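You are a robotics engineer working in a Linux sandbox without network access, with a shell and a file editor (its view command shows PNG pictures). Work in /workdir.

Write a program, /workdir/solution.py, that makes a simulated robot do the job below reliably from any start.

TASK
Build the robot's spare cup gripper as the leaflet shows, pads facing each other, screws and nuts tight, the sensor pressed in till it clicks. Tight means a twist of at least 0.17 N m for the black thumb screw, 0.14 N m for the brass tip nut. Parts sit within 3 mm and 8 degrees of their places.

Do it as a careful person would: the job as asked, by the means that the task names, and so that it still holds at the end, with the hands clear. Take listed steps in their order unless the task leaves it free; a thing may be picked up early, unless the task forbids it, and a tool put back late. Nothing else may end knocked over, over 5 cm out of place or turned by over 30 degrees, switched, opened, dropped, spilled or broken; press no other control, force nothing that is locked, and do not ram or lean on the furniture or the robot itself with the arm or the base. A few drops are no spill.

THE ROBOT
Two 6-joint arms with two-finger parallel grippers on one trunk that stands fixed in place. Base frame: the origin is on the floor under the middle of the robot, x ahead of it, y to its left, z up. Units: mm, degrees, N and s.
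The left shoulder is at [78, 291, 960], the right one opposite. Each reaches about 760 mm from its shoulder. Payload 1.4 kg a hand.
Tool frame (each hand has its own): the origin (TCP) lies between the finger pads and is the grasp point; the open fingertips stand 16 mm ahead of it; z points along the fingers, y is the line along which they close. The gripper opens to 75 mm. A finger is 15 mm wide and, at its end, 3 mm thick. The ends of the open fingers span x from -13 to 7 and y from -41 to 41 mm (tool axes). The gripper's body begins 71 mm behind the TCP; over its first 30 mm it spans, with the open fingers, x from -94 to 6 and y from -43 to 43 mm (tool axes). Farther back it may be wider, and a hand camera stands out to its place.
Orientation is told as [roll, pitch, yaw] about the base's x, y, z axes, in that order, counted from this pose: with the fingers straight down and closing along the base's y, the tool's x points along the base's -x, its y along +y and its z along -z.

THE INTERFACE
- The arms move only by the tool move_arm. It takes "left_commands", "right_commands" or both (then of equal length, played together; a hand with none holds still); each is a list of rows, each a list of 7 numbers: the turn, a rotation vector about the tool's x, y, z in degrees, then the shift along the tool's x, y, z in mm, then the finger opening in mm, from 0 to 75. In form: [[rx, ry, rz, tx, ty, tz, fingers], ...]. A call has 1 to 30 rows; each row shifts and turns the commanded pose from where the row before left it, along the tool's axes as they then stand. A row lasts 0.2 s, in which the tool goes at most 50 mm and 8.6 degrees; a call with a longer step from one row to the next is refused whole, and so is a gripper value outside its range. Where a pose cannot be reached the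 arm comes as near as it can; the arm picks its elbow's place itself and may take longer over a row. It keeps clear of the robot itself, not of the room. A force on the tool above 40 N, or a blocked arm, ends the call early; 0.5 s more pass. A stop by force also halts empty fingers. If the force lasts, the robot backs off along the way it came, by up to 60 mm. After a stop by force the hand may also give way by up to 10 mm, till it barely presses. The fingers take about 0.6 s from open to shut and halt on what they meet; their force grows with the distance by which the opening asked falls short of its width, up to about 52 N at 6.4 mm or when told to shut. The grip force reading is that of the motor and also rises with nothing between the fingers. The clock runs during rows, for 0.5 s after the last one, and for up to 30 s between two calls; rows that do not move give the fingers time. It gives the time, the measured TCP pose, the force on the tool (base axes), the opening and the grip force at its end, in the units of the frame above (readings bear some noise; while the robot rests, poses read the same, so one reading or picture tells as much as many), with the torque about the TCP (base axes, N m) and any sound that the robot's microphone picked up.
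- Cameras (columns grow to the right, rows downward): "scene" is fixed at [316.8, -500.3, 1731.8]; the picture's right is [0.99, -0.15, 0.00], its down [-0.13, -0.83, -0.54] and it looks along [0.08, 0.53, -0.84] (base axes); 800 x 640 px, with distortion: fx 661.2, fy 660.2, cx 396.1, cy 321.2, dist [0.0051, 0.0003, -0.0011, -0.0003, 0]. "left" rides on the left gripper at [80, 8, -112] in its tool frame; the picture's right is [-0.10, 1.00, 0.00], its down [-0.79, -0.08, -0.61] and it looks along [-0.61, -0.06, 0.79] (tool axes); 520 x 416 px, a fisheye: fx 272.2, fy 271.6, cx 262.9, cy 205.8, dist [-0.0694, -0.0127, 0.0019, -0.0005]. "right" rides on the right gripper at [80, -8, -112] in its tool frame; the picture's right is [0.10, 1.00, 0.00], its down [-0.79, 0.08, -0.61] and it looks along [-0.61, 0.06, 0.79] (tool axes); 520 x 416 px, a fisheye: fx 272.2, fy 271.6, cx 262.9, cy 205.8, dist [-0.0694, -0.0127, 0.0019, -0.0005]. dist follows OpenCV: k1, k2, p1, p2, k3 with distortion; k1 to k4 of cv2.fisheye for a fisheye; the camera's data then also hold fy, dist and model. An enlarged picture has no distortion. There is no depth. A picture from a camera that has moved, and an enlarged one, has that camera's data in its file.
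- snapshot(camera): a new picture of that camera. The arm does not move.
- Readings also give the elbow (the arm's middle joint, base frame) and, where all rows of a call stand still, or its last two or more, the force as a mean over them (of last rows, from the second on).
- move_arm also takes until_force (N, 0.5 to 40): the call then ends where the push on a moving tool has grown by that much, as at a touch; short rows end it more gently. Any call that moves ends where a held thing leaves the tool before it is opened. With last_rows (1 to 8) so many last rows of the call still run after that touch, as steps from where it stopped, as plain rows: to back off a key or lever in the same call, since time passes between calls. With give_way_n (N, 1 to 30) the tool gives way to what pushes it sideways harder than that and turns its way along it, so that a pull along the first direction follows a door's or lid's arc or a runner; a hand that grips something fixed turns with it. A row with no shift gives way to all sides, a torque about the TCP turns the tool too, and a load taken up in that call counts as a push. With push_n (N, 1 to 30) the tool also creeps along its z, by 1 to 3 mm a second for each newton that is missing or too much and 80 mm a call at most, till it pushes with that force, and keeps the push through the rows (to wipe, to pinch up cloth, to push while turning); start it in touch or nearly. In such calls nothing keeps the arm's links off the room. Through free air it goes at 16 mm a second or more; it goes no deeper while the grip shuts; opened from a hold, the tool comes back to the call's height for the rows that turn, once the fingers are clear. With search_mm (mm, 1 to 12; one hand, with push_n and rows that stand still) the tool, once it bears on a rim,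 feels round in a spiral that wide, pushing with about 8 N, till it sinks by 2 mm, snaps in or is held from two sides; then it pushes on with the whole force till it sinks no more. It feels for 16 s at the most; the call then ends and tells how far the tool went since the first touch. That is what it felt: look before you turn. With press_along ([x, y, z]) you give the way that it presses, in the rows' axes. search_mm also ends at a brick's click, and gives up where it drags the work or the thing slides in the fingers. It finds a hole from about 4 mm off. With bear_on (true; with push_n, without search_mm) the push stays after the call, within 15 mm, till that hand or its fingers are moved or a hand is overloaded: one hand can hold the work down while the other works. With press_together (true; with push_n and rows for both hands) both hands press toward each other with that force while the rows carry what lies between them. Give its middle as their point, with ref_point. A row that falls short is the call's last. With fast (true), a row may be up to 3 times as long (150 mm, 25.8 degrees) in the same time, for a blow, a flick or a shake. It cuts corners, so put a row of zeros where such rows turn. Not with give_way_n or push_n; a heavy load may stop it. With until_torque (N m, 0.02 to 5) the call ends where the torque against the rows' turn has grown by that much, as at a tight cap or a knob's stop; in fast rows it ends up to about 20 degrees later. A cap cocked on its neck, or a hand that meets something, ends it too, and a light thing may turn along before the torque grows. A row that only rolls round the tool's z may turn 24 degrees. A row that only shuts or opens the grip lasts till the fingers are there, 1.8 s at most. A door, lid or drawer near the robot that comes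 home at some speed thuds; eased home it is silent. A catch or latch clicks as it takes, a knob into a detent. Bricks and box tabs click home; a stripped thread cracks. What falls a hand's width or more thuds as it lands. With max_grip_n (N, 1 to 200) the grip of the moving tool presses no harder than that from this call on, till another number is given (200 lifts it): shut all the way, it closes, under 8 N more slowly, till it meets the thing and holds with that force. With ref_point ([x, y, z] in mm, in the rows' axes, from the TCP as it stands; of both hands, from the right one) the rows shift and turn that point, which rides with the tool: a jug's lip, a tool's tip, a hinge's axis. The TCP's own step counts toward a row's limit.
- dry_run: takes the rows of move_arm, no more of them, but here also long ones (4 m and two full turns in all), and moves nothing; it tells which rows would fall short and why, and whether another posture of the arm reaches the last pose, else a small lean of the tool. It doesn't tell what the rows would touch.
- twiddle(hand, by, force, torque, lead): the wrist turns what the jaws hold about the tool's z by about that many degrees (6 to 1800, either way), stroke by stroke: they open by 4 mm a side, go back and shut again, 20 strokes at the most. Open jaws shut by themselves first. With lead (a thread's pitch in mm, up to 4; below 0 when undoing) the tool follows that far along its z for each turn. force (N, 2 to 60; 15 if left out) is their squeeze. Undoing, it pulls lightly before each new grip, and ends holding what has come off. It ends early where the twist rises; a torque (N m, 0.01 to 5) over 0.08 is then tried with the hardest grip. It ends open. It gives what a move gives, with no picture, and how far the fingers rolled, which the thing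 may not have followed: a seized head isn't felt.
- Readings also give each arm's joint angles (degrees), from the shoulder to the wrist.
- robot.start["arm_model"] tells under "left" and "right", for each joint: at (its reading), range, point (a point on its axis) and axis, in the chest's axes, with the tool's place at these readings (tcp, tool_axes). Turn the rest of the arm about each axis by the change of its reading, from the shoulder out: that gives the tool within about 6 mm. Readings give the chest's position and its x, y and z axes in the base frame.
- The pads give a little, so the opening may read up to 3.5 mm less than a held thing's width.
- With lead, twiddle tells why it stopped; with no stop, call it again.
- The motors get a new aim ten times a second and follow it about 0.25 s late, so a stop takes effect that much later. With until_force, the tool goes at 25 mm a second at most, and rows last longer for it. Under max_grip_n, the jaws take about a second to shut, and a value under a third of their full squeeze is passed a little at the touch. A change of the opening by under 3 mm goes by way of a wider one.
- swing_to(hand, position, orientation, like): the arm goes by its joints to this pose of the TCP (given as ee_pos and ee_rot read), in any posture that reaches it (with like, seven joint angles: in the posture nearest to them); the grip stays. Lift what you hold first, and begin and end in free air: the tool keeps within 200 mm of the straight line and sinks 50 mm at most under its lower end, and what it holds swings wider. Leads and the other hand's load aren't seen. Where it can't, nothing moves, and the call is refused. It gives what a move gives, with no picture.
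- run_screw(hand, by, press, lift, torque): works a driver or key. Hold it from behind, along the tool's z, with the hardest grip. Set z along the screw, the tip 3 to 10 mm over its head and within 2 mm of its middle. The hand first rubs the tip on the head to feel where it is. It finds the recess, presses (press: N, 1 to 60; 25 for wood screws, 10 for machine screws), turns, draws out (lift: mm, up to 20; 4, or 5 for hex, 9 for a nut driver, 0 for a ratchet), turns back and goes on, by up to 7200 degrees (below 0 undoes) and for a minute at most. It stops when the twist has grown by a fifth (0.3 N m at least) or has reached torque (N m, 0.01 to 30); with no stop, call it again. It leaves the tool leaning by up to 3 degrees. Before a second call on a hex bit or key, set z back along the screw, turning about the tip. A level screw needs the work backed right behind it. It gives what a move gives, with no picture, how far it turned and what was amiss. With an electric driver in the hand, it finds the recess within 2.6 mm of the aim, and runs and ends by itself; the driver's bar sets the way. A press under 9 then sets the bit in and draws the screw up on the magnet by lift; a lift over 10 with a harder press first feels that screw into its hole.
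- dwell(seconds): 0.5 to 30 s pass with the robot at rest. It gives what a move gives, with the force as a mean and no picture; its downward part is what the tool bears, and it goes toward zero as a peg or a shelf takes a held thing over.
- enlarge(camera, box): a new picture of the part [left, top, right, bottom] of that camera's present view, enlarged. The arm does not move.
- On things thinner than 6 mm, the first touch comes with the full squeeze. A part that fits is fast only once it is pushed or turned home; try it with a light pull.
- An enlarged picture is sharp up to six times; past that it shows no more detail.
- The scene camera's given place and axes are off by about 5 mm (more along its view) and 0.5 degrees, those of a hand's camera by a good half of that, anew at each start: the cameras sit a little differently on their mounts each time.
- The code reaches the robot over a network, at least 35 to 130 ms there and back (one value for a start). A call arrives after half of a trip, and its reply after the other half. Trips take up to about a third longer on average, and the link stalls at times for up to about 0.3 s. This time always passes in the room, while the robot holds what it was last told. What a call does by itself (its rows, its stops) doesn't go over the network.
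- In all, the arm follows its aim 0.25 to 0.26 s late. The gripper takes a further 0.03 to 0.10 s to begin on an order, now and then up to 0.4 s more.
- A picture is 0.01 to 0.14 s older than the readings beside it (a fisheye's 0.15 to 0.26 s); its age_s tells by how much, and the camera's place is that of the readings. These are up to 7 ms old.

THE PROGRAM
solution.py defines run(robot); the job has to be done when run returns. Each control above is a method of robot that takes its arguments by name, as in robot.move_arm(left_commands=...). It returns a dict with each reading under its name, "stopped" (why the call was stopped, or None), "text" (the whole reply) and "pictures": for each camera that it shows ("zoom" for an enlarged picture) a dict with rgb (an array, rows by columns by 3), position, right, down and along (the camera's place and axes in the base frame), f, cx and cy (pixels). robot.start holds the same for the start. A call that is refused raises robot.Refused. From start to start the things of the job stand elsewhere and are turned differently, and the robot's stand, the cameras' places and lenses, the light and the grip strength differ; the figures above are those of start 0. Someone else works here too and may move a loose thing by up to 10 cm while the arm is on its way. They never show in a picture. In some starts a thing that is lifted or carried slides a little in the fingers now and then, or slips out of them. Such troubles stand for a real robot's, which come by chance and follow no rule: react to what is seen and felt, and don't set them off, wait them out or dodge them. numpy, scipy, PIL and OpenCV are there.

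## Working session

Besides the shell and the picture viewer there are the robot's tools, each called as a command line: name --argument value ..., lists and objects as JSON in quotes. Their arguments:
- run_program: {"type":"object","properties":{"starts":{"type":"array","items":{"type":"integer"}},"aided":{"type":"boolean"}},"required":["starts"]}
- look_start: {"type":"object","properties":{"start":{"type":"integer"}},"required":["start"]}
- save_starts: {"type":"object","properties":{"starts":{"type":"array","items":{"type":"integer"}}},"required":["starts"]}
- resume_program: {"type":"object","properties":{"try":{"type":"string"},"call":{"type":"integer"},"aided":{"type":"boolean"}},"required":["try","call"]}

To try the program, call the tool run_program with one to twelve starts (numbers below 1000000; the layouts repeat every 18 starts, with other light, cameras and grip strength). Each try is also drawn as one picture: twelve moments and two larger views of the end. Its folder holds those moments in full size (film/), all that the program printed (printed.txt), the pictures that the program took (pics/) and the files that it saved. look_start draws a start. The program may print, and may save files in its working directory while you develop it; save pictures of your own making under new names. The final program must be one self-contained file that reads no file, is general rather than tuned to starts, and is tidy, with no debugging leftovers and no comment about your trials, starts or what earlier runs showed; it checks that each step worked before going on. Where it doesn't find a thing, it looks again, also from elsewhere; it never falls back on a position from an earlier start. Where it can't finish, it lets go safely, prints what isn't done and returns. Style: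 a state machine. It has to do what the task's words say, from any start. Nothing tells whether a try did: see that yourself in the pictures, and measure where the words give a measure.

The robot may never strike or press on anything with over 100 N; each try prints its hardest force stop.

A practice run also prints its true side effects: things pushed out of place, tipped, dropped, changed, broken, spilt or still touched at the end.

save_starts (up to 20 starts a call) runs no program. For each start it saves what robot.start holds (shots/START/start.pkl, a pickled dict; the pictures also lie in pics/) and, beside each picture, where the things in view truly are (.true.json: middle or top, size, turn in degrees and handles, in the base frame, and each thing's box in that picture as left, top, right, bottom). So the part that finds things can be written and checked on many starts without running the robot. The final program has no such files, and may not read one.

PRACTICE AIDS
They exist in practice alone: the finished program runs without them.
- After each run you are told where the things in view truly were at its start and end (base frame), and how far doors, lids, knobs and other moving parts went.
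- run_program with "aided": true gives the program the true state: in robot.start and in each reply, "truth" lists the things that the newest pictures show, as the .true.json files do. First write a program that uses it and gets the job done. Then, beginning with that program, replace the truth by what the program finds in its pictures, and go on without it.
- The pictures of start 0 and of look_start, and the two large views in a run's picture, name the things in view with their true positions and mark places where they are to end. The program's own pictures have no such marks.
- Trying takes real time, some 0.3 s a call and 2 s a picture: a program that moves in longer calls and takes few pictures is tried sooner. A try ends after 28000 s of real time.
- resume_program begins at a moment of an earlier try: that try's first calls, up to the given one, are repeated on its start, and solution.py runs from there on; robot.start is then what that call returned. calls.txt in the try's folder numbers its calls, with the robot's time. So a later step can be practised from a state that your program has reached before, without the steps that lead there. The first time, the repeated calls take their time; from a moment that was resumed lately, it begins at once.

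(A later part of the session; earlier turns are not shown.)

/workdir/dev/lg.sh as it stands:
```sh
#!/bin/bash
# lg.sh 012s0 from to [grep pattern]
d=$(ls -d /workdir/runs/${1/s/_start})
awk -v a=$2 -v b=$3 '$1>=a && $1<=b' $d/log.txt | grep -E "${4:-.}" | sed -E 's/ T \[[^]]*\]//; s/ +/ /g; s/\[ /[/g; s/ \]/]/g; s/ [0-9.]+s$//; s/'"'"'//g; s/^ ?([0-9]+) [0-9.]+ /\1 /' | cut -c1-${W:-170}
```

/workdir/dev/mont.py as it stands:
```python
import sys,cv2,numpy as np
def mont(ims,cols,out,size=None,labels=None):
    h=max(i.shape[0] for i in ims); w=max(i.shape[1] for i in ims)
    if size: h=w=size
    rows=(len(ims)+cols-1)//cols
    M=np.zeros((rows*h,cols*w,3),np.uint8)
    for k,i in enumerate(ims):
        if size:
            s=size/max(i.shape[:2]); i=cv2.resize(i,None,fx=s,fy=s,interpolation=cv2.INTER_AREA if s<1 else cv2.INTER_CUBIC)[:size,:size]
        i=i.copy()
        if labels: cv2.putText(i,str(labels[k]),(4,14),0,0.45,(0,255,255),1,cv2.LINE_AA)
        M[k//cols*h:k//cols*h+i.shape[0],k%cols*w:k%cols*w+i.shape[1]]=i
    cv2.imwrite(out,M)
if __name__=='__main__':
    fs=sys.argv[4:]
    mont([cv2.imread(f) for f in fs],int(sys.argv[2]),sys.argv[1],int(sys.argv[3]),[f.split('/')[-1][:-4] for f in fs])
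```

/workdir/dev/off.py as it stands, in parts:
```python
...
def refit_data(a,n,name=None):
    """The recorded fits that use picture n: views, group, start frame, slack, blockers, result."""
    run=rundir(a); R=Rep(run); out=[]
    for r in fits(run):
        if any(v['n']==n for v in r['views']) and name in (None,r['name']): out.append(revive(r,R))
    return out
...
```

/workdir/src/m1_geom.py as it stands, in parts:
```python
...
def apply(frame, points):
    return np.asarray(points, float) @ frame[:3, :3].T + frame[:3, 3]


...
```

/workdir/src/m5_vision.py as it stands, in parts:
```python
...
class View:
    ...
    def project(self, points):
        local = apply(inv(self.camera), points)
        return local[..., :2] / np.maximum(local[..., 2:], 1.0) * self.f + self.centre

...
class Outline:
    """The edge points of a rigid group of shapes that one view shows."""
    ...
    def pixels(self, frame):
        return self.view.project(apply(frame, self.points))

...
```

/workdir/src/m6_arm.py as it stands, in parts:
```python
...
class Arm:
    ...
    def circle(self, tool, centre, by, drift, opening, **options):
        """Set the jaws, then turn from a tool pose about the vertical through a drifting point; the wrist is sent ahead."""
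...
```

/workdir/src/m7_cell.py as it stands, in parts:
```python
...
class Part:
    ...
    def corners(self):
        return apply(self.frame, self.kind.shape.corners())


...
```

View /workdir/view/m.png

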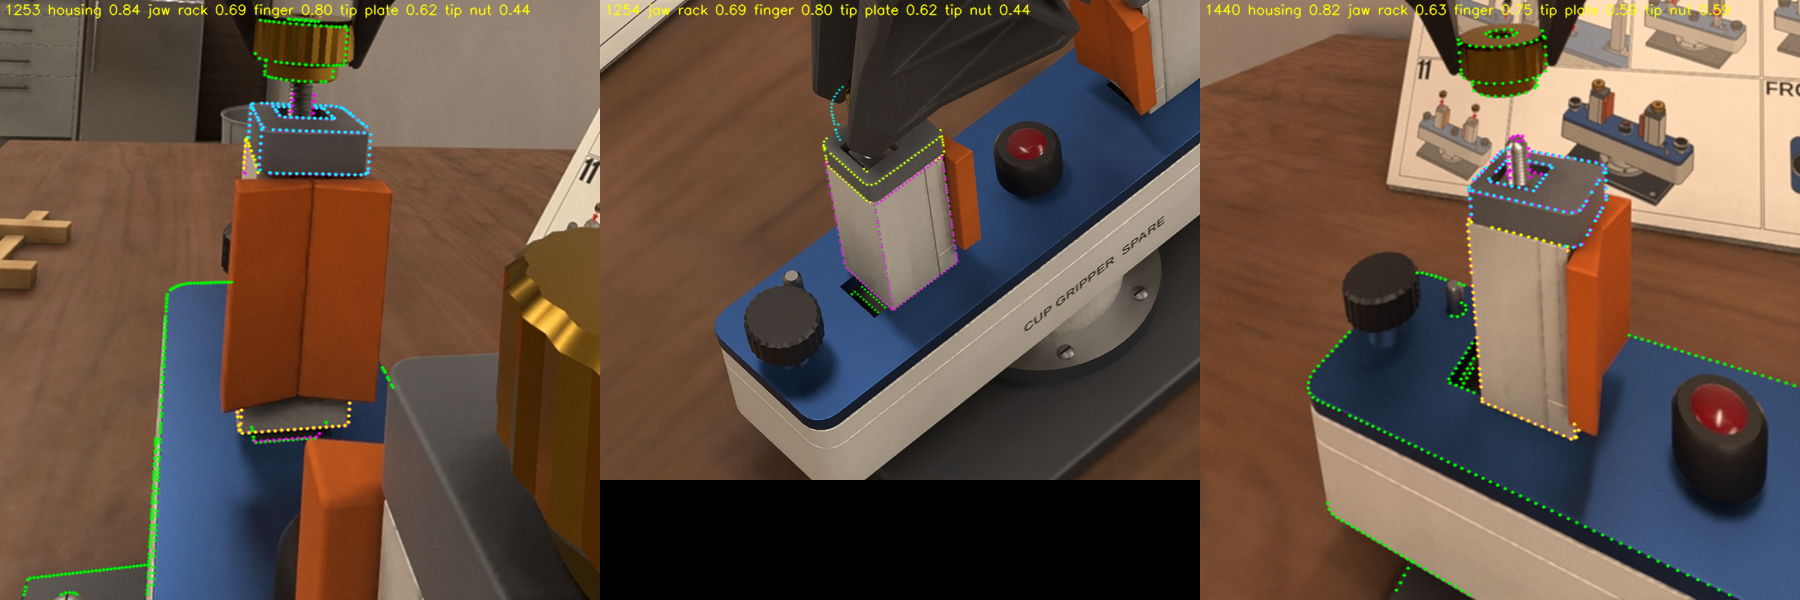

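```bash
cd /workdir && python dev/summ.py 038 144 146 151 153 154 156 158 159 | sed -E 's/\| [0-9]+ [a-z]+ [lr]-?[0-9]+ (w[0-9]+ )?\|/|/g; s/\| [0-9]+ [a-z]+ [lr]-?[0-9]+ (w[0-9]+ )?\|/|/g'; cat src/m5_vision.py; sed -n 75,140p src/m2_kin.py
```

```text
== 144 L0 1166@1912.8 | 86 rack l20 +1 | 225 cover l20 | 404 screw l20 !!408 thumb screw is not where it was seen!! | 413 *screw l25/21 | 435 screw l-39/30 w24 | 588 *finger r25 | 646 *finger r40 | 708 *pad r20 | 768 *pad r-10 | 893 nut r40 ?0.14[-0.4, -0.6, -6.8] !!927 tip nut has not stayed in its seat!! | 1033 nut r40 <1069 out> w16 (1.5) (0.2) (0.6) THE GRIPPER IS BUILT.
== 146 L2 1265@1872.0 | 81 rack l31 +1 | 123 *rack l30 | 143 rack r25 +3 | 235 dowel r0 +2 | 506 *screw r40/-40 | 533 screw r9/-60 w24 | 697 finger r20 ?0.69[2.1, 0.1, 0.1] | 761 pad r31 c8 | 822 **pad r31 | 961 nut r20 ?0.4[0.8, 0.4, -0.6] w17 | 1086 nut r25 w21 (1.3) (1.4) (-0.1) c6 (-3.8) (-0.4) c6 THE GRIPPER IS BUILT.
== 151 L7 1120@1698.8 | 123 rack l20 +1 | 166 rack r30 +5 | 358 screw r20 w19 | 633 finger l50 +1 | 682 pad r30 +1 | 721 *pad r11 | 799 **plate r-20 | 852 nut r25 ?0.37[-1.2, -0.3, -1.8] w19 | 960 nut r35 w18 (-0.3) (-2.2) (-2.3) (-0.6) c10 THE GRIPPER IS BUILT.
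== 153 L9 1340@1977.5 | 215 dowel l35 | 457 *screw r45/-24 | 493 screw l9/-60 ?0.62[0.1, 0.6, -2.2] w28 | 643 *finger r30 | 663 finger l30 c5 | 714 *finger r55 !!718 finger lies otherwise than was thought!! | 718 *finger r55 | 738 finger l26 !!742 finger lies otherwise than was thought!! | 742 *finger l0 | 762 finger l25 c8 | 818 pad l-20 ?0.66[4.5, 0.3, 0.9] | 850 *pad r40/-50 | 940 *plate r40 | 964 plate l20 c8 | 1026 *nut r10 | 1049 nut l25 ?0.46[1.9, 0.1, 0.0] w19 | 1152 nut r45 w23 (2.1) (-0.8) c8 (2.2) (-0.9) c4 THE GRIPPER IS BUILT.
== 154 L10 1223@1854.4 | 42 *plate r20 | 116 rack r25 +1 | 158 *rack l40 | 201 rack r30 +1 | 372 screw r0 w27 | 686 finger r25 c6 | 736 **pad r35 <753 force> | 788 **pad r35 <805 force> | 809 pad r-10 +3 | 873 plate r10 !!904 no arm can bring tip plate to its seat!! | 1062 nut r25 w16 !!1182 tip nut is not tight!! w4 (0.1) (-0.2) THE GRIPPER IS BUILT.
== 156 L12 1160@1774.3 | 119 *rack l10 | 257 cover l20 | 539 sensor l10 !!551 sensor slipped out of jaws!! | 617 *finger r10 | 637 finger l19 c7 | 686 *pad r0 | 707 pad l20 +1 | 749 **pad r30 | 766 pad l-20 +3 c6 | 838 plate l25 c6 | 1024 *nut r35 | 1046 nut l-10 w12 (3.2) (0.1) (1.0) THE GRIPPER IS BUILT.
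== 158 L14 1112@1656.0 | 157 dowel l0 | 187 dowel l0 +1 | 364 screw l35 !!367 thumb screw is not where it was seen!! | 376 screw l19/-50 w19 | 569 pad l20 | 690 nut l0 w18 | 801 nut l35 <825 force> <857 force> <865 force> <876 force> <897 force> <904 force> <924 force> +11 !!968 tip nut does not go in!! | 983 nut l40 +1 ?0.44[3.3, -0.7, -0.9] w15 (-1.3) (-1.1) (-0.2) THE GRIPPER IS BUILT.
== 159 L15 1271@1951.6 | 40 **pad l30 | 139 *rack l30 | 158 rack l20 <167 thud> !!167 left arm was stopped on its way:  held thing left tool; comm!! | 276 cover l20 | 580 sensor l10 !!584 sensor lies otherwise than was thought!! | 584 *sensor r50/-40 <599 force> | 603 sensor r-34/60 | 672 *finger r20 | 761 *pad l36 | 779 pad l18 +1 | 851 *plate r30 | 904 nut r40 +7 ?0.46[2.8, -0.2, -1.0] w20 | 1124 *nut r25 | 1146 nut l10 ?0.5[1.6, -2.1, 2.0] w14 (0.4) (2.4) (0.0) c4 THE GRIPPER IS BUILT.
from m3_shapes import *


# ----------------------------------------------------------------------------
# Pictures, and fitting shapes to their edges
# ----------------------------------------------------------------------------

class View:
    """An enlarged picture, its camera's pose, and what of the robot stands before it, told in the camera's frame."""

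    def __init__(self, picture, camera, screens=()):
        self.rgb = np.asarray(picture["rgb"])
        self.f = picture["f"]
        self.centre = np.array([picture["cx"], picture["cy"]]) - 0.5
        self.size = np.array(self.rgb.shape[1::-1])
        self.camera, self.screens = camera, screens
        self.tone = cv2.GaussianBlur(self.rgb.astype(np.float32), (0, 0), 0.7)
        self.cache = {}

    def project(self, points):
        local = apply(inv(self.camera), points)
        return local[..., :2] / np.maximum(local[..., 2:], 1.0) * self.f + self.centre

    def rays(self, pixels):
        slopes = (np.asarray(pixels, float) - self.centre) / self.f
        return np.concatenate([slopes, np.ones_like(slopes[..., :1])], -1) @ self.camera[:3, :3].T

    def at_height(self, pixels, z):
        rays = self.rays(pixels)
        return self.camera[:3, 3] + rays * (z - self.camera[2, 3]) / np.minimum(rays[..., 2:], -1e-3)

    def inside(self, pixels, border=3):
        return ((pixels > border) & (pixels < self.size - 1 - border)).all(-1)

    def shows(self, points, blockers=()):
        seen, eye = self.inside(self.project(points)), self.camera[:3, 3]
        for shape, frame, grow in [(s, self.camera @ place, g) for s, place, g in self.screens] + list(blockers):
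            seen[seen] = ~hidden(points[seen], eye, shape, frame, grow)
        return seen

    def mm_per_pixel(self, point):
        return max(apply(inv(self.camera), point)[2], 30.0) / self.f


def sample(image, pixels):
    spots = np.ascontiguousarray(pixels, np.float32).reshape(len(pixels), -1, 2)
    values = cv2.remap(image, spots, None, cv2.INTER_LINEAR, borderMode=cv2.BORDER_REPLICATE)
    return values.reshape(pixels.shape[:-1] + image.shape[2:])


class Outline:
    """The edge points of a rigid group of shapes that one view shows."""

    def __init__(self, view, group, frame, blockers=(), spacing=7.0):
        self.view = view
        eye = view.camera[:3, 3]
        placed = [(shape, frame @ place, 0.6) for shape, place in group]
        points, directions, numbers = [], [], []
        for index, (shape, place) in enumerate(group):
            world = frame @ place
            mm = view.mm_per_pixel(apply(world, shape.ball()[0]))
            local, along, edge = shape.edge_points(apply(inv(world), eye), spacing * mm)
            spots = apply(world, local)
            seen = view.shows(spots, placed[:index] + placed[index + 1:] + list(blockers))
            points.append(apply(place, local[seen]))
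            directions.append(along[seen] @ place[:3, :3].T)
            numbers.append(edge[seen] + 1000 * index)
        self.points, self.directions, self.numbers = np.vstack(points), np.vstack(directions), np.concatenate(numbers)

    def pixels(self, frame):
        return self.view.project(apply(frame, self.points))

    def scan(self, frame, reach):
        """Measure the edge strength along each point's normal, up to reach pixels either way."""
        self.origins = self.pixels(frame)
        tangents = unit(self.view.project(apply(frame, self.points + 0.1 * self.directions)) - self.origins)
        self.normals = tangents[:, ::-1] * [1, -1]
        self.reach = int(np.ceil(reach))
        offsets = np.arange(-self.reach - 1, self.reach + 2, dtype=np.float32)
        line = self.origins[:, None] + offsets[:, None] * self.normals[:, None]
        before, middle, after = (sample(self.view.tone, line + side * tangents[:, None]) for side in (-1.5, 0, 1.5))
        profile = (before + middle + after) / 3
        self.strength = norm(profile[:, 2:] - profile[:, :-2]) / 2 * self.view.inside(line[:, 1:-1], 1)
        along = norm(after - before)[:, 1:-1] / 3
        faint = 0.03 * (profile[:, 1:-1].mean(2) + 40)
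        self.quality = self.strength ** 2 / (self.strength ** 2 + 6 * along ** 2 + faint ** 2)

    def peaks(self, count=4):
        """The offsets and qualities of the best few edges on each normal."""
        left, here, right = self.strength[:, :-2], self.strength[:, 1:-1], self.strength[:, 2:]
        nearby = cv2.dilate(self.strength.astype(np.float32), np.ones((1, 9), np.uint8))[:, 1:-1]
        quality = self.quality[:, 1:-1] * ((here > left) & (here >= right)) * np.minimum(1, 1.5 * here / (nearby + 1e-6))
        fraction = np.clip(0.5 * (right - left) / np.maximum(2 * here - left - right, 1e-6), -0.5, 0.5)
        best = np.argsort(-quality, axis=1)[:, :count]
        return best + 1 - self.reach + np.take_along_axis(fraction, best, 1), np.take_along_axis(quality, best, 1)

    def moved(self, frame):
        return ((self.pixels(frame) - self.origins) * self.normals).sum(1)

    def jacobian(self, frame):
        """How many pixels each point moves along its normal for a step of the frame."""
        to_camera = inv(self.view.camera) @ frame
        local = apply(to_camera, self.points)
        depth = local[:, 2:]
        pull = np.c_[self.normals, -(self.normals * local[:, :2]).sum(1, keepdims=True) / depth] * self.view.f / depth
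        pull = pull @ to_camera[:3, :3]
        return np.c_[pull, np.radians(np.cross(self.points, pull))]


class Fit:
    def __init__(self, frame, score=0.0, count=0, information=None):
        self.frame, self.score, self.count = frame, score, count
        self.information = np.zeros((6, 6)) if information is None else information

    def evidence(self):
        """How strongly the edges speak for this pose, beyond what chance would give."""
        return (self.score - 0.3) * np.sqrt(self.count)


def fit(views, group, frame, slack, blockers=(), reaches=(10, 4), anchor=None, spacing=7.0):
    """Refine the pose of a group of shapes. slack tells how far each of its six steps may stray from anchor."""
    anchor = frame if anchor is None else anchor
    stiffness = np.diag(1 / np.square(slack)) if np.ndim(slack) == 1 else slack
    for reach in reaches:
        outlines = [Outline(view, group, frame, blockers, spacing) for view in views]
        outlines = [outline for outline in outlines if len(outline.points) > 3]
        if sum(len(outline.points) for outline in outlines) < 10:
            return Fit(frame)
        for outline in outlines:
            outline.scan(frame, reach + 2)
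        offsets, quality = (np.vstack(part) for part in zip(*(outline.peaks() for outline in outlines)))
        jacobian = np.vstack([outline.jacobian(frame) for outline in outlines])
        for width in np.geomspace(max(reach / 2, 1.0), max(reach / 8, 0.7), 7):
            misses = offsets - np.concatenate([outline.moved(frame) for outline in outlines])[:, None]
            votes = quality * np.exp(-0.5 * (misses / width) ** 2)
            support = votes.sum(1)
            weights = support / (support + 0.3) / (2 * width) ** 2
            miss = (votes * misses).sum(1) / (support + 1e-9)
            information = jacobian.T @ (jacobian * weights[:, None])
            pull = jacobian.T @ (weights * miss) - stiffness @ step_of(inv(anchor) @ frame)
            frame = frame @ step(np.linalg.solve(information + stiffness, pull))
    leeway = max(1.2, 0.35 / views[0].mm_per_pixel(frame[:3, 3]))
    score = (quality * np.exp(-0.5 * (misses / leeway) ** 2)).max(1).mean()
    return Fit(frame, float(score), len(miss), information)


def sweep(views, group, frame, steps, blockers=(), blur=2.0, spacing=9.0):
    """How well the edges match after each of many small steps of the frame."""
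    total, count = np.zeros(len(steps)), 0
    for view in views:
        outline = Outline(view, group, frame, blockers, spacing)
        if len(outline.points) < 4:
            continue
        pixels = outline.pixels(frame)
        tangents = view.project(apply(frame, outline.points + 0.1 * outline.directions)) - pixels
        bins = np.round(np.arctan2(tangents[:, 1], tangents[:, 0]) / np.pi * 8).astype(int) % 8
        flow = np.stack([(outline.pixels(frame @ step(0.1 * axis)) - pixels) * 10 for axis in np.eye(6)])
        maps, scale = edge_maps(view, blur)
        spots = ((pixels + np.tensordot(steps, flow, 1) + 0.5) / scale + 1).astype(np.int32)
        columns = np.clip(spots[..., 0], 0, maps.shape[2] - 1)
        rows = np.clip(spots[..., 1], 0, maps.shape[1] - 1)
        total += maps[bins, rows, columns].sum(1)
        count += len(pixels)
    return total / max(count, 12)


def edge_maps(view, blur):
    """For eight directions, how clearly an edge of that direction passes within blur pixels."""
    if "edges" not in view.cache:
        dx, dy = (cv2.Sobel(np.log(view.tone + 40), cv2.CV_32F, *order, scale=0.125) for order in ((1, 0), (0, 1)))
        xx, xy, yy = (cv2.GaussianBlur(cv2.transform(a * b, np.ones((1, 3))), (0, 0), 0.8)
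                      for a, b in ((dx, dx), (dx, dy), (dy, dy)))
        view.cache["edges"] = []
        for angle in np.arange(8) * np.pi / 8:
            sine, cosine = float(np.sin(angle)), float(np.cos(angle))
            across = sine * sine * xx - 2 * sine * cosine * xy + cosine * cosine * yy
            view.cache["edges"].append(across / (across + 5 * (xx + yy - across) + 0.04 ** 2))
    blur = int(round(blur))
    scale = max(1, blur // 2)
    if blur not in view.cache:
        kernel = np.ones((blur // 2 * 2 + 1,) * 2, np.uint8)
        maps = [cv2.resize(cv2.dilate(edges, kernel), None, fx=1 / scale, fy=1 / scale, interpolation=cv2.INTER_AREA)
                for edges in view.cache["edges"]]
        view.cache[blur] = np.stack([np.pad(cv2.GaussianBlur(m, (0, 0), 0.4 * blur / scale), 1) for m in maps])
    return view.cache[blur], scale


def search(views, group, frames, reach, slack, blockers=(), level=True, keep=2):
    """Fit a group that lies within reach of one of the frames: on their level, or else across the first view."""
    mm = views[0].mm_per_pixel(frames[0][:3, 3])
    blur = int(np.clip(reach / mm / 18, 2, 6)) * 2
    offsets = span(reach, 0.8 * blur * mm)
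    shifts = grid(offsets, offsets, (0,)) @ (np.eye(3) if level else views[0].camera[:3, :3].T)
    guesses = []
    for frame in frames:
        steps = np.c_[shifts @ frame[:3, :3], 0 * shifts]
        scores = sweep(views[:1], group, frame, steps, blockers, blur)
        for _ in range(keep):
            best = scores.argmax()
            guesses.append((scores[best], shifted(frame, shifts[best])))
            scores[norm(shifts - shifts[best]) < 2.5 * blur * mm] = -1
    guesses.sort(key=lambda guess: -guess[0])
    fits = [fit(views, group, frame, slack, blockers, (2.2 * blur, 1.1 * blur, 3)) for _, frame in guesses[:keep]]
    return max(fits, key=lambda found: found.score)


def search_along(views, group, frame, steps, slack, blockers=()):
    """Fit a group that lies near the frame, after one of these steps."""
    scores, fits = sweep(views, group, frame, steps, blockers), []
    floor = 0.9 * scores.max()
    while len(fits) < 2 and scores.max() >= floor:
        best = steps[scores.argmax()]
        fits.append(fit(views, group, frame @ step(best), slack, blockers, (6, 3), frame))
        scores[norm(steps - best) < 1.2] = -1
    return max(fits, key=lambda found: found.score)


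def slack_about(frame, pivot, slack):
    """The stiffness of a frame that may stray by slack along and about the axes of pivot."""
    carried = carry_step(inv(pivot) @ frame)
    return carried.T @ np.diag(1 / np.square(slack)) @ carried


def plan_view(view, frame, xs, ys):
    """The picture laid onto the xy plane of a frame: rows follow xs, columns ys."""
    points = apply(frame, np.stack(np.meshgrid(xs, ys, [0.0], indexing="ij"), -1)[:, :, 0])
    pixels = view.project(points)
    return sample(view.tone, pixels), view.inside(pixels)

    MASSES = np.array([1.3, 1.0, 0.45, 0.4, 0.6])
    MIDDLE = np.array([0.0, 30, 80, 50, 90, 0])
    PLAY = np.array([0.12, 0.06, 0.06, 0.12, 0.13, 0.13])
    SPREAD = np.r_[[12, 12, 6, 0.8, 0.8, 1.0], np.tile([0.8, 0.8, 0.8, 0.35, 0.35, 0.35], 5),
                   [3, 3, 3, 0.5, 0.5, 0.5], [1.5, 1.5, 1.5, 3, 3, 3], [0.01, 0.1, 0.2, 0.5, 0.5, 0.5], [0.2] * 6]

    def __init__(self, chain, mount):
        self.chain, self.mount = chain, mount
        self.errors = np.zeros(len(self.SPREAD))
        self.doubt = np.diag(self.SPREAD ** 2)
        self.sightings = []

    def loads(self, joints):
        tool, points, axes = self.chain.forward(joints)
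        centres = np.vstack([(points[1:4] + points[2:5]) / 2, points[5], apply(tool, (-44, 0, -90))])
        levers = centres[None] - points[:, None]
        moments = (axes[:, None, 1] * levers[..., 0] - axes[:, None, 0] * levers[..., 1]) * self.MASSES * 9.81e-3
        return np.triu(moments, -1).sum(1)

    def camera(self, joints, with_jacobian=False):
        chain, loads, travel = self.chain, self.loads(joints), (joints - self.MIDDLE) / 60
        links, (offset, sag, gain) = self.errors[:42].reshape(7, 6), self.errors[42:].reshape(3, 6)
        angles = joints - chain.zero + offset + sag * loads + gain * travel
        end = chain.tool @ self.mount
        legs = np.diff(np.vstack([np.zeros(3), chain.points, end[:3, 3]]), axis=0)
        frames, carried = [], np.eye(4)
        for k in range(7):
            carried = carried @ pose(legs[k] + links[k, :3], turn(links[k, 3:]))
            frames.append(carried)
            carried = carried @ pose(axes=turn(chain.axes[k] * angles[k]) if k < 6 else end[:3, :3])
        if not with_jacobian:
            return carried
        blocks = [carry_step(inv(carried) @ frame) for frame in frames]
        turns = np.stack([block[:, 3:] @ axis for block, axis in zip(blocks, chain.axes)], 1)
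        return carried, np.hstack(blocks + [turns, turns * loads, turns * travel])

    def uncertainty(self, joints):
        """The covariance of a step of the predicted camera."""
        jacobian = self.camera(joints, True)[1]
        play = jacobian[:, 42:48] * self.PLAY
        return jacobian @ self.doubt @ jacobian.T + play @ play.T

    def learn(self, joints, camera, covariance):
        self.sightings = [old for old in self.sightings if np.abs(old["joints"] - joints).max() > 6]
        self.sightings.append({"joints": joints, "camera": camera, "covariance": covariance})
        young = len(self.sightings) < 25
        for _ in range(3 if young else 1):
            for sighting in self.sightings if young else self.sightings[-1:]:
                predicted, jacobian = self.camera(sighting["joints"], True)
                play = jacobian[:, 42:48] * self.PLAY
                sighting.update(jacobian=jacobian, weight=np.linalg.inv(sighting["covariance"] + play @ play.T),
                                target=step_of(inv(predicted) @ sighting["camera"]) + jacobian @ self.errors)
            jacobians, weights, targets = (np.array([sighting[key] for sighting in self.sightings])
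                                           for key in ("jacobian", "weight", "target"))
            trust = np.ones(len(targets))
            for _ in range(4):
                weighted = (weights @ jacobians * trust[:, None, None]).reshape(-1, len(self.errors))
                self.doubt = np.linalg.inv(weighted.T @ jacobians.reshape(weighted.shape) + np.diag(self.SPREAD ** -2.0))
                self.errors = self.doubt @ weighted.T @ targets.ravel()
                misses = targets - jacobians @ self.errors
                trust = 1 / (1 + np.einsum("ni,nij,nj->n", misses, weights, misses) / 25)
```

```bash
cd /workdir && W=170 dev/lg.sh 038s144 893 927 "DIP|SEATED|align|grasp|fit tip nut|set_jaws" ; echo; W=170 dev/lg.sh 038s158 801 880 "DIP|SEATED|align|force on" | head -30; echo;  W=170 dev/lg.sh 038s159 904 1030 "DIP|SEATED"; cd dev; python sf.py 038s144 4 400 912:927; cp ../view/m.png ../view/a.png
```

```text
893 SEATED tip plate 0.75 [0.75 0.27 0.19 -0.02 0.89 0.44] 195
897 fit tip nut refit<recognise [(r, 897)] score 0.45 n 92 d [6.8 3.12 -1.48 0.01 -0.06 0.23]
901 fit tip nut refit<pick [(r, 901)] score 0.49 n 167 d [1.48 -0.22 0.34 -0.03 0.5 0.3]
906 r 2 set_jaws<close [514.5 -225.7 765.3] F [-3.6 -0.4 4.1] op 21.8 52.7 {max_grip_n: 200} 
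910 fit tip nut sight_held<sight [(r, 909), (s, 910)] score 0.29 n 94 d [-1.61 -1.47 0.06 -0.58 0.38 0.06]
910 fit tip nut sight_held<sight [(r, 909), (s, 910)] score 0.30 n 97 d [-2.32 -2.45 1.07 1.34 -1.62 0.15]
914 fit tip nut sight_held<sight [(r, 913), (s, 914)] score 0.24 n 92 d [-0.14 -0.07 -0.57 -0.12 -0.13 0.11]
914 fit tip nut sight_held<sight [(r, 913), (s, 914)] score 0.32 n 96 d [-2.51 -2.36 0.68 0.23 -0.14 -0.08]
914 align [0.33 -0.8 12.77] [-0.13 0.2 -0.29]
918 fit tip nut sight_held<sight [(r, 917), (s, 918)] score 0.28 n 83 d [-0.37 -0.26 -0.6 -0.38 -0.03 0.18]
918 fit tip nut sight_held<sight [(r, 917), (s, 918)] score 0.33 n 93 d [-2.7 -2.85 1.38 1.72 -2. 0.18]
918 DIP 0 6 [0.06 0.55 7.84 -0.11 0.16 -0.21] [0.6 0.1 0.9]
921 fit tip nut sight_held<sight [(r, 920), (s, 921)] score 0.26 n 86 d [-0.52 -0.29 -0.57 -0.47 0.16 0.11]
921 fit tip nut sight_held<sight [(r, 920), (s, 921)] score 0.33 n 97 d [-2.75 -2.81 1.14 0.98 -1.43 0.23]
921 DIP 0 6.3 [0.08 -0.23 7.65 -0.14 0.24 -0.26] [2.5 1.7 1.]
922 r 2 set_jaws<release [476.4 100.1 926.8] F [0.8 -0.3 -0.9] op 27.7 0.0 
925 fit tip nut search_along<sight_seated [(r, 924), (s, 925)] score 0.14 n 127 d [0.34 -0.12 -0.13 0.09 -0.01 -0.01]
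925 fit tip nut search_along<sight_seated [(r, 924), (s, 925)] score 0.14 n 124 d [0.51 -0.18 0.85 0.47 -0.25 0.1]
927 fit tip nut search_along<sight_seated [(r, 926), (s, 927)] score 0.14 n 126 d [0.52 -0.12 0.18 0.16 -0.2 0.05]
927 fit tip nut search_along<sight_seated [(r, 926), (s, 927)] score 0.14 n 144 d [0.15 0.49 0.21 -0.58 0.01 0.]
927 SEATED tip nut 0.14 [-0.44 -0.6 0.03 -0.15 -0.4 -0.39] 124

820 align [0.19 0.39 13.05] [-0.12 0.24 0.25]
825 l 8 sink<enter [342.9 409.5 916.4] F [-2.9 -0.1 6.] op 21.3 59.1 {until_force: 16} stopped in row 7 (left hand): the force on the tool changed by as much as was asked
827 DIP 0 6 [0.48 0.33 12.88 0.74 -1.49 0.37] [-2.9 -0.1 6.]
831 align [0.9 -0.58 13.23] [-0.23 -0.05 -0.2]
838 DIP 1 6 [2.77 0.37 12.49 0.83 -0.58 -0.04] [-4.1 2. 20.8]
845 align [2.26 -2.05 12.73] [-0.25 0.34 -0.1]
851 align [1.37 -1.46 12.66] [-0.33 -0.67 -0.27]
856 align [0.01 0.27 12.77] [-0.21 0.29 0.05]
857 l 8 sink<enter [343.9 409.6 916.1] F [-2.3 0. 7.2] op 21.3 59.1 {until_force: 16} stopped in row 8 (left hand): the force on the tool changed by as much as was asked;
859 DIP 2 6 [-0.11 0.44 12.64 0.33 -1.59 0.41] [-2.3 0. 7.2]
863 align [0.17 0.53 13.19] [-0.47 0.3 0.05]
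865 l 8 sink<enter [346.9 407.1 916.] F [-2.1 -1.5 1.9] op 21.3 58.7 {until_force: 16} stopped in row 6 (left hand): the force on the tool changed by as much as was asked
867 DIP 3 6 [2.15 0.53 12.66 0.52 -0.56 0.31] [-2.1 -1.5 1.9]
874 align [0.24 0.22 13.2] [-0.07 0.51 -0.36]
876 l 8 sink<enter [345.1 406.8 915.8] F [-2.1 0.9 6.2] op 21.3 58.5 {until_force: 16} stopped in row 7 (left hand): the force on the tool changed by as much as was asked
878 DIP 4 6 [0.97 -0.63 12.67 0.29 -1.39 0.12] [-2.1 0.9 6.2]

904 SEATED tip plate 0.77 [0.92 1.05 0.13 -0.43 0.93 0.51] 213
940 DIP 0 6 [2.44 0.6 11.59 -1.12 -2.06 0.1] [-1. -0.2 4.]
951 DIP 1 6 [5.34 0.88 11.63 -0.89 -2.8 0.02] [-2.1 -2.2 2.5]
962 DIP 2 6 [4.01 0.46 11.61 -0.89 -2.51 -0.12] [0.7 0.2 3.5]
970 DIP 3 6 [3.62 0.24 11.61 -1.11 -1.68 -0.05] [-1.1 -1. 2.5]
982 DIP 4 6 [4.9 -0.4 11.52 -0.97 -2.43 0.03] [0. -0.5 3.6]
999 DIP 5 6 [4.07 1.07 11.61 -1.04 -2.59 0.01] [1. -0.1 4.9]
1007 DIP 6 6 [4.3 1.23 11.51 -1.09 -1.53 0.17] [-1.2 -0.4 2.9]
1019 DIP 7 6 [-3.8 -0.26 7.51 -0.56 1.23 0.1] [-1.7 -2.1 3.7]
1022 DIP 7 6.3 [-3.71 -0.25 7.66 -0.45 0.13 0.06] [0. 1. 4.6]
1027 SEATED tip nut 0.46 [2.75 -0.19 5.84 -0.96 -0.86 -0.28] 67
```

View /workdir/view/a.png

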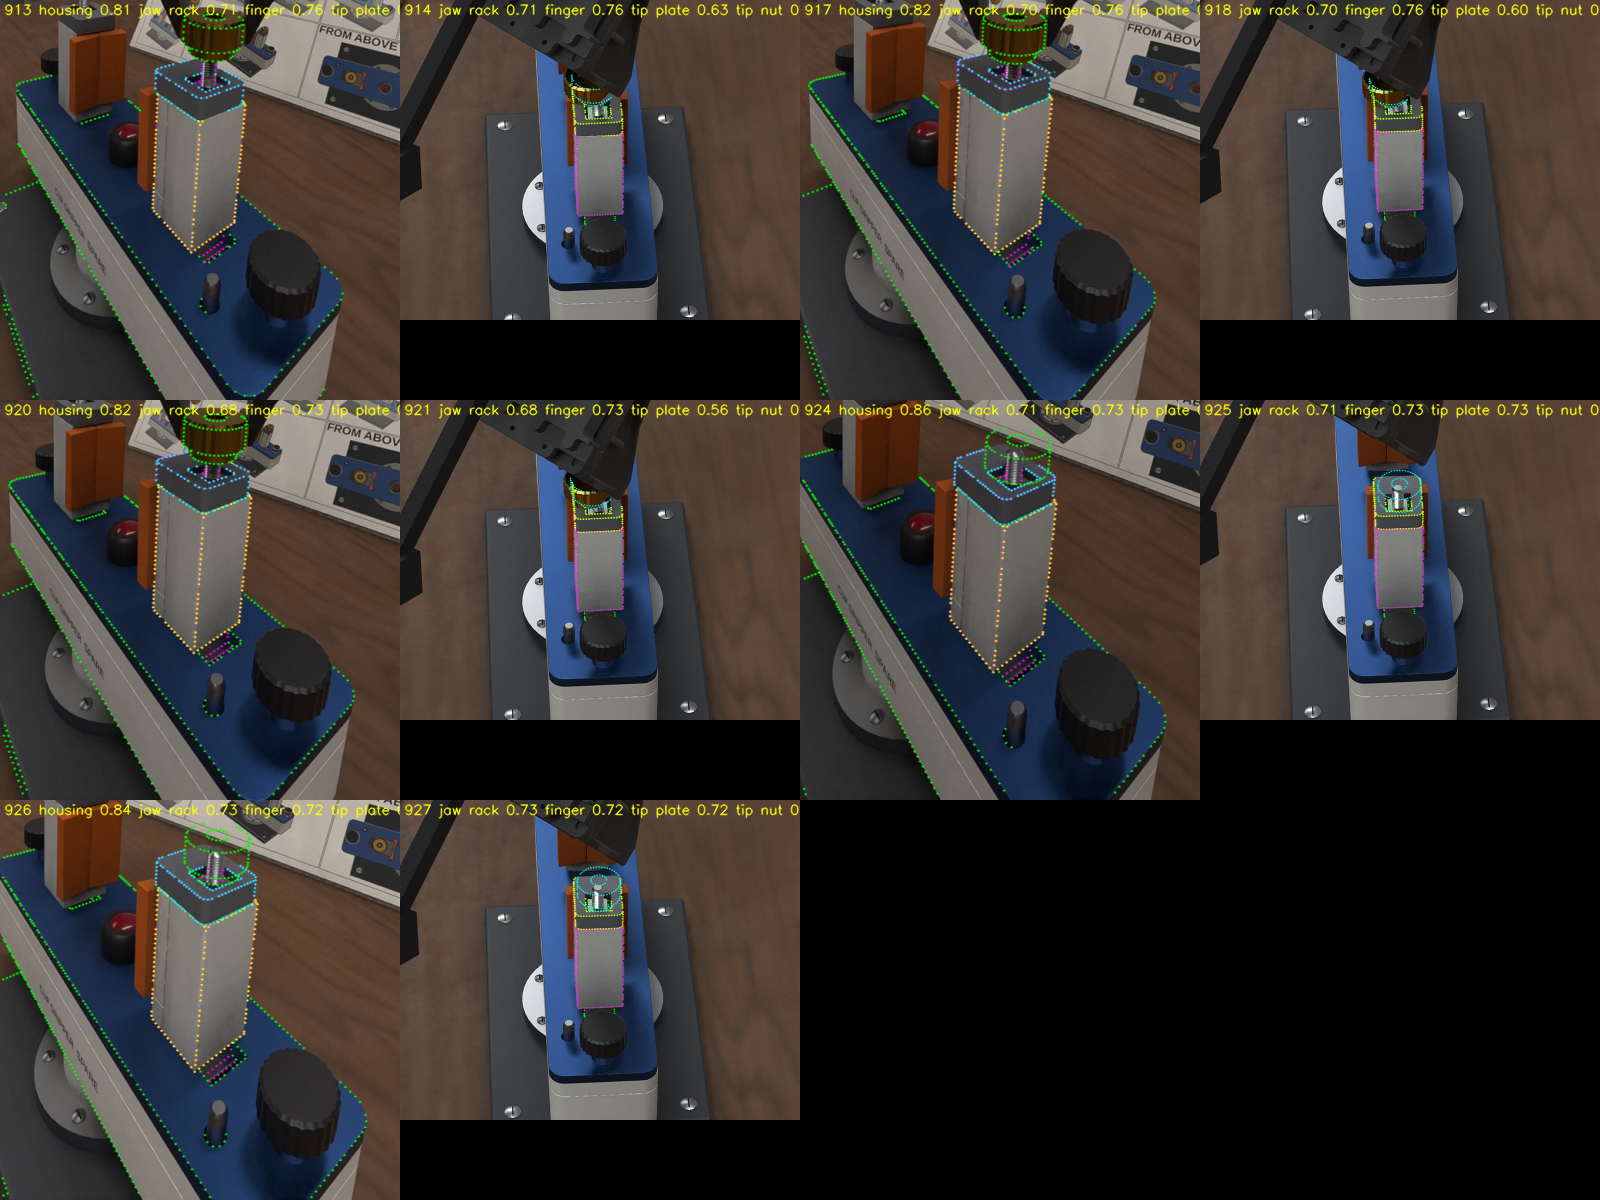

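```bash
cd /workdir/dev && cat > crop.py <<'E'
"""crop.py name cols run:n ... : zoomed raw + overlay round a fitted thing"""
from off import *
from mont import mont
ims=[];labs=[]
for a in sys.argv[3:]:
    run,n=a.split(':'); n=int(n); r=refit_data(run,n,sys.argv[1])[-1]; v=[v for v in r['views'] if v.n==n][0]
    px=v.project(m.apply(r['frame'],r['group'][0][0].corners())); c=(px.min(0)+px.max(0))/2; h=np.ptp(px,axis=0).max()*0.9
    z=380/(2*h); A=np.c_[np.eye(2)*z,190-c*z]
    im=cv2.warpAffine(np.ascontiguousarray(v.rgb[...,::-1]),A,(380,380),flags=cv2.INTER_CUBIC); im=(255*(im/255)**0.7).astype(np.uint8); im2=im.copy()
    for p in m.Outline(v,r['group'],r['frame'],r['blockers'],5).pixels(r['frame']): cv2.circle(im2,tuple(int(x*16) for x in A@np.r_[p,1]),16,(0,255,0),-1,cv2.LINE_AA,4)
    for i in (im,im2): ims.append(np.ascontiguousarray(i[::-1,::-1]) if v.size[0]==v.size[1] else i); labs.append('%s %.2f'%(a,r['score']))
mont(ims,int(sys.argv[2]),'/workdir/view/m.png',380,labs)
E
python crop.py "tip nut" 4 038s144:901 038s144:909 038s144:910 038s158:809 038s158:826 038s158:827 038s159:939 038s159:940 || W=150 ./lg.sh 038s158 801 815 "fit tip nut"
```

```text
801 fit tip nut search_along<sight_seated [(l, 800), (s, 801)] score 0.51 n 205 d [0.49 0.22 0.08 1.52 0.69 0.07]
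801 fit tip nut search_along<sight_seated [(l, 800), (s, 801)] score 0.51 n 202 d [0.44 0.11 -0.91 1.07 -0.11 0.01]
804 fit tip nut fit_resting<identify [(l, 804)] score 0.45 n 101 d [-0.77 1.13 0.55 0.09 -0.05 -0.11]
804 fit tip nut fit_resting<identify [(l, 804)] score 0.28 n 114 d [1.32 0.08 0.03 -0.05 0.05 -0.15]
804 fit tip nut fit_resting<identify [(l, 804)] score 0.32 n 104 d [1.26 0.19 -0.15 -0.01 0.01 1.33]
804 fit tip nut fit_resting<identify [(l, 804)] score 0.38 n 80 d [1.21 -0.08 0.29 0.01 -0. 3.09]
804 fit tip nut refit<recognise [(l, 804)] score 0.47 n 102 d [-1.47 0.39 1.02 -0.11 -0.13 0.05]
807 fit tip nut refit<pick [(l, 807)] score 0.49 n 183 d [-3.64 -0.02 -0.19 0.32 0.01 -0.08]Traceback (most recent call last):
  File "/workdir/dev/crop.py", line 6, in <module>
    run,n=a.split(':'); n=int(n); r=refit_data(run,n,sys.argv[1])[-1]; v=[v for v in r['views'] if v.n==n][0]
                                    ~~~~~~~~~~~~~~~~~~~~~~~~~~~~~^^^^
IndexError: list index out of range
```

View /workdir/view/m.png

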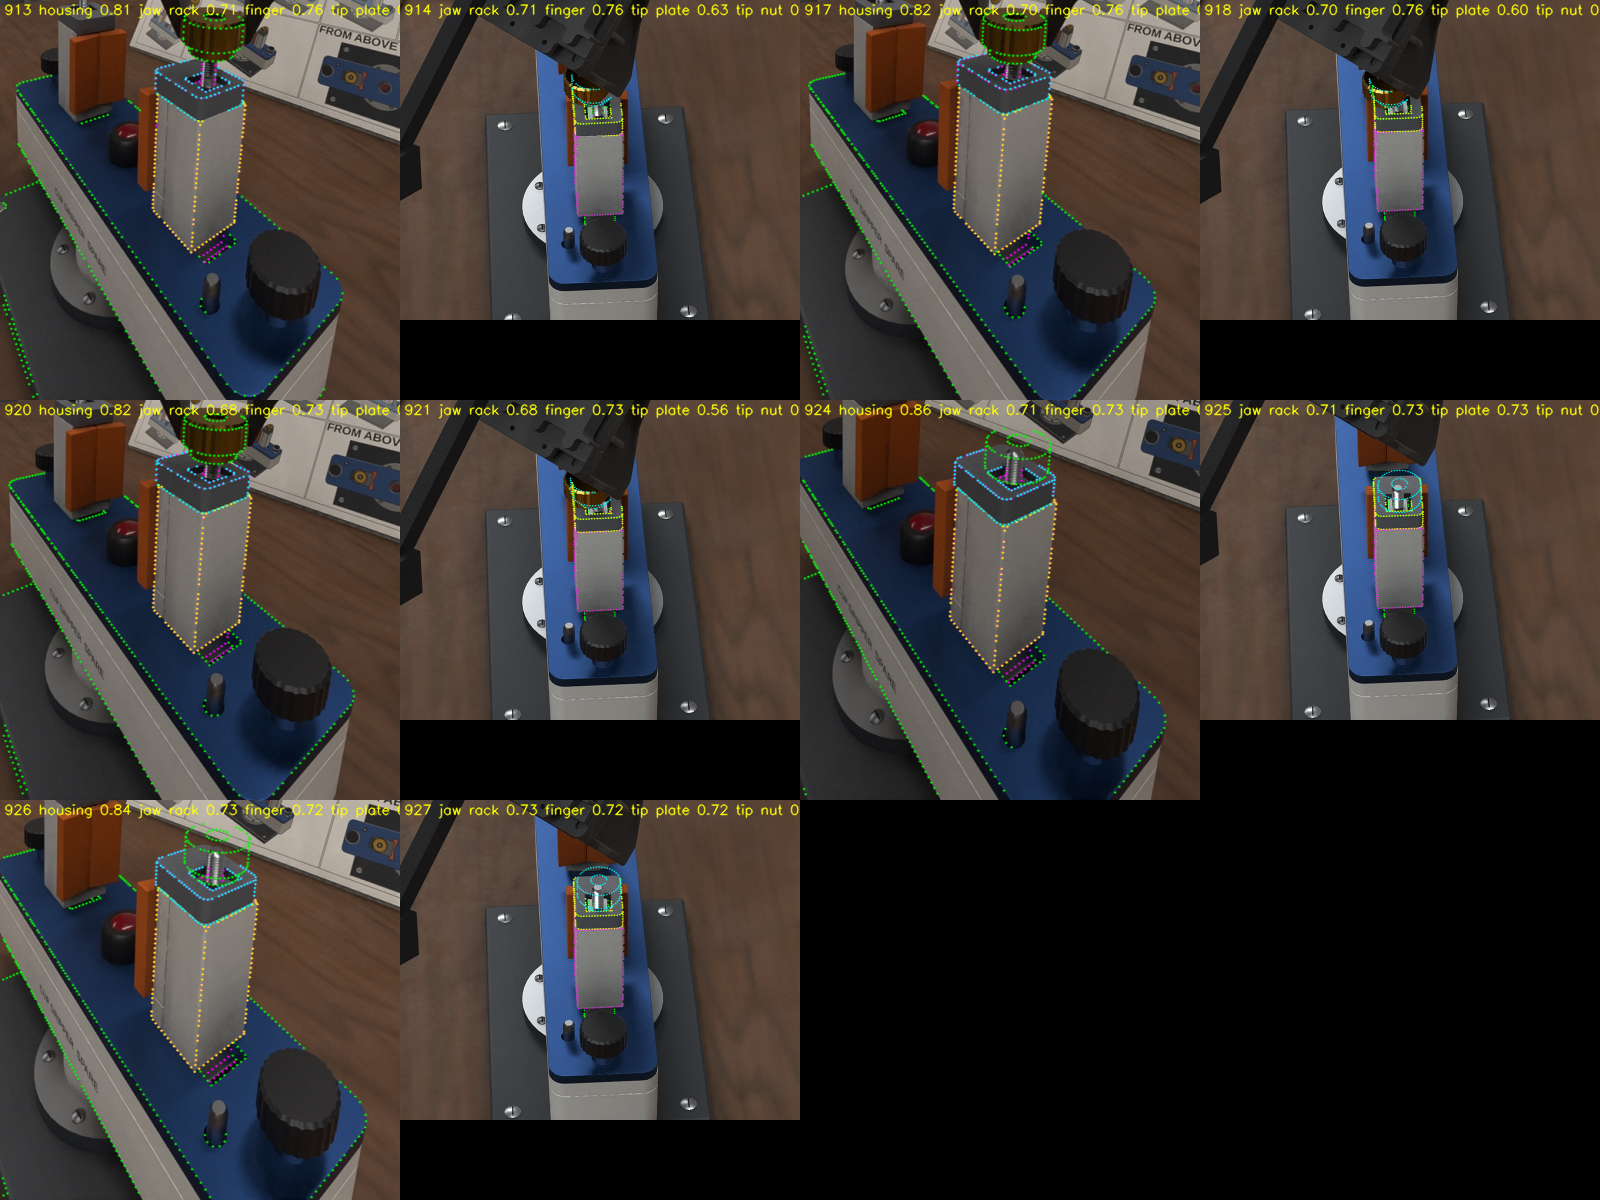

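```bash
cd /workdir/dev && python crop.py "tip nut" 4 038s144:901 038s144:909 038s144:910 038s158:807 038s158:826 038s158:827 038s159:939 038s159:940 && echo ok
```

```text
ok
```

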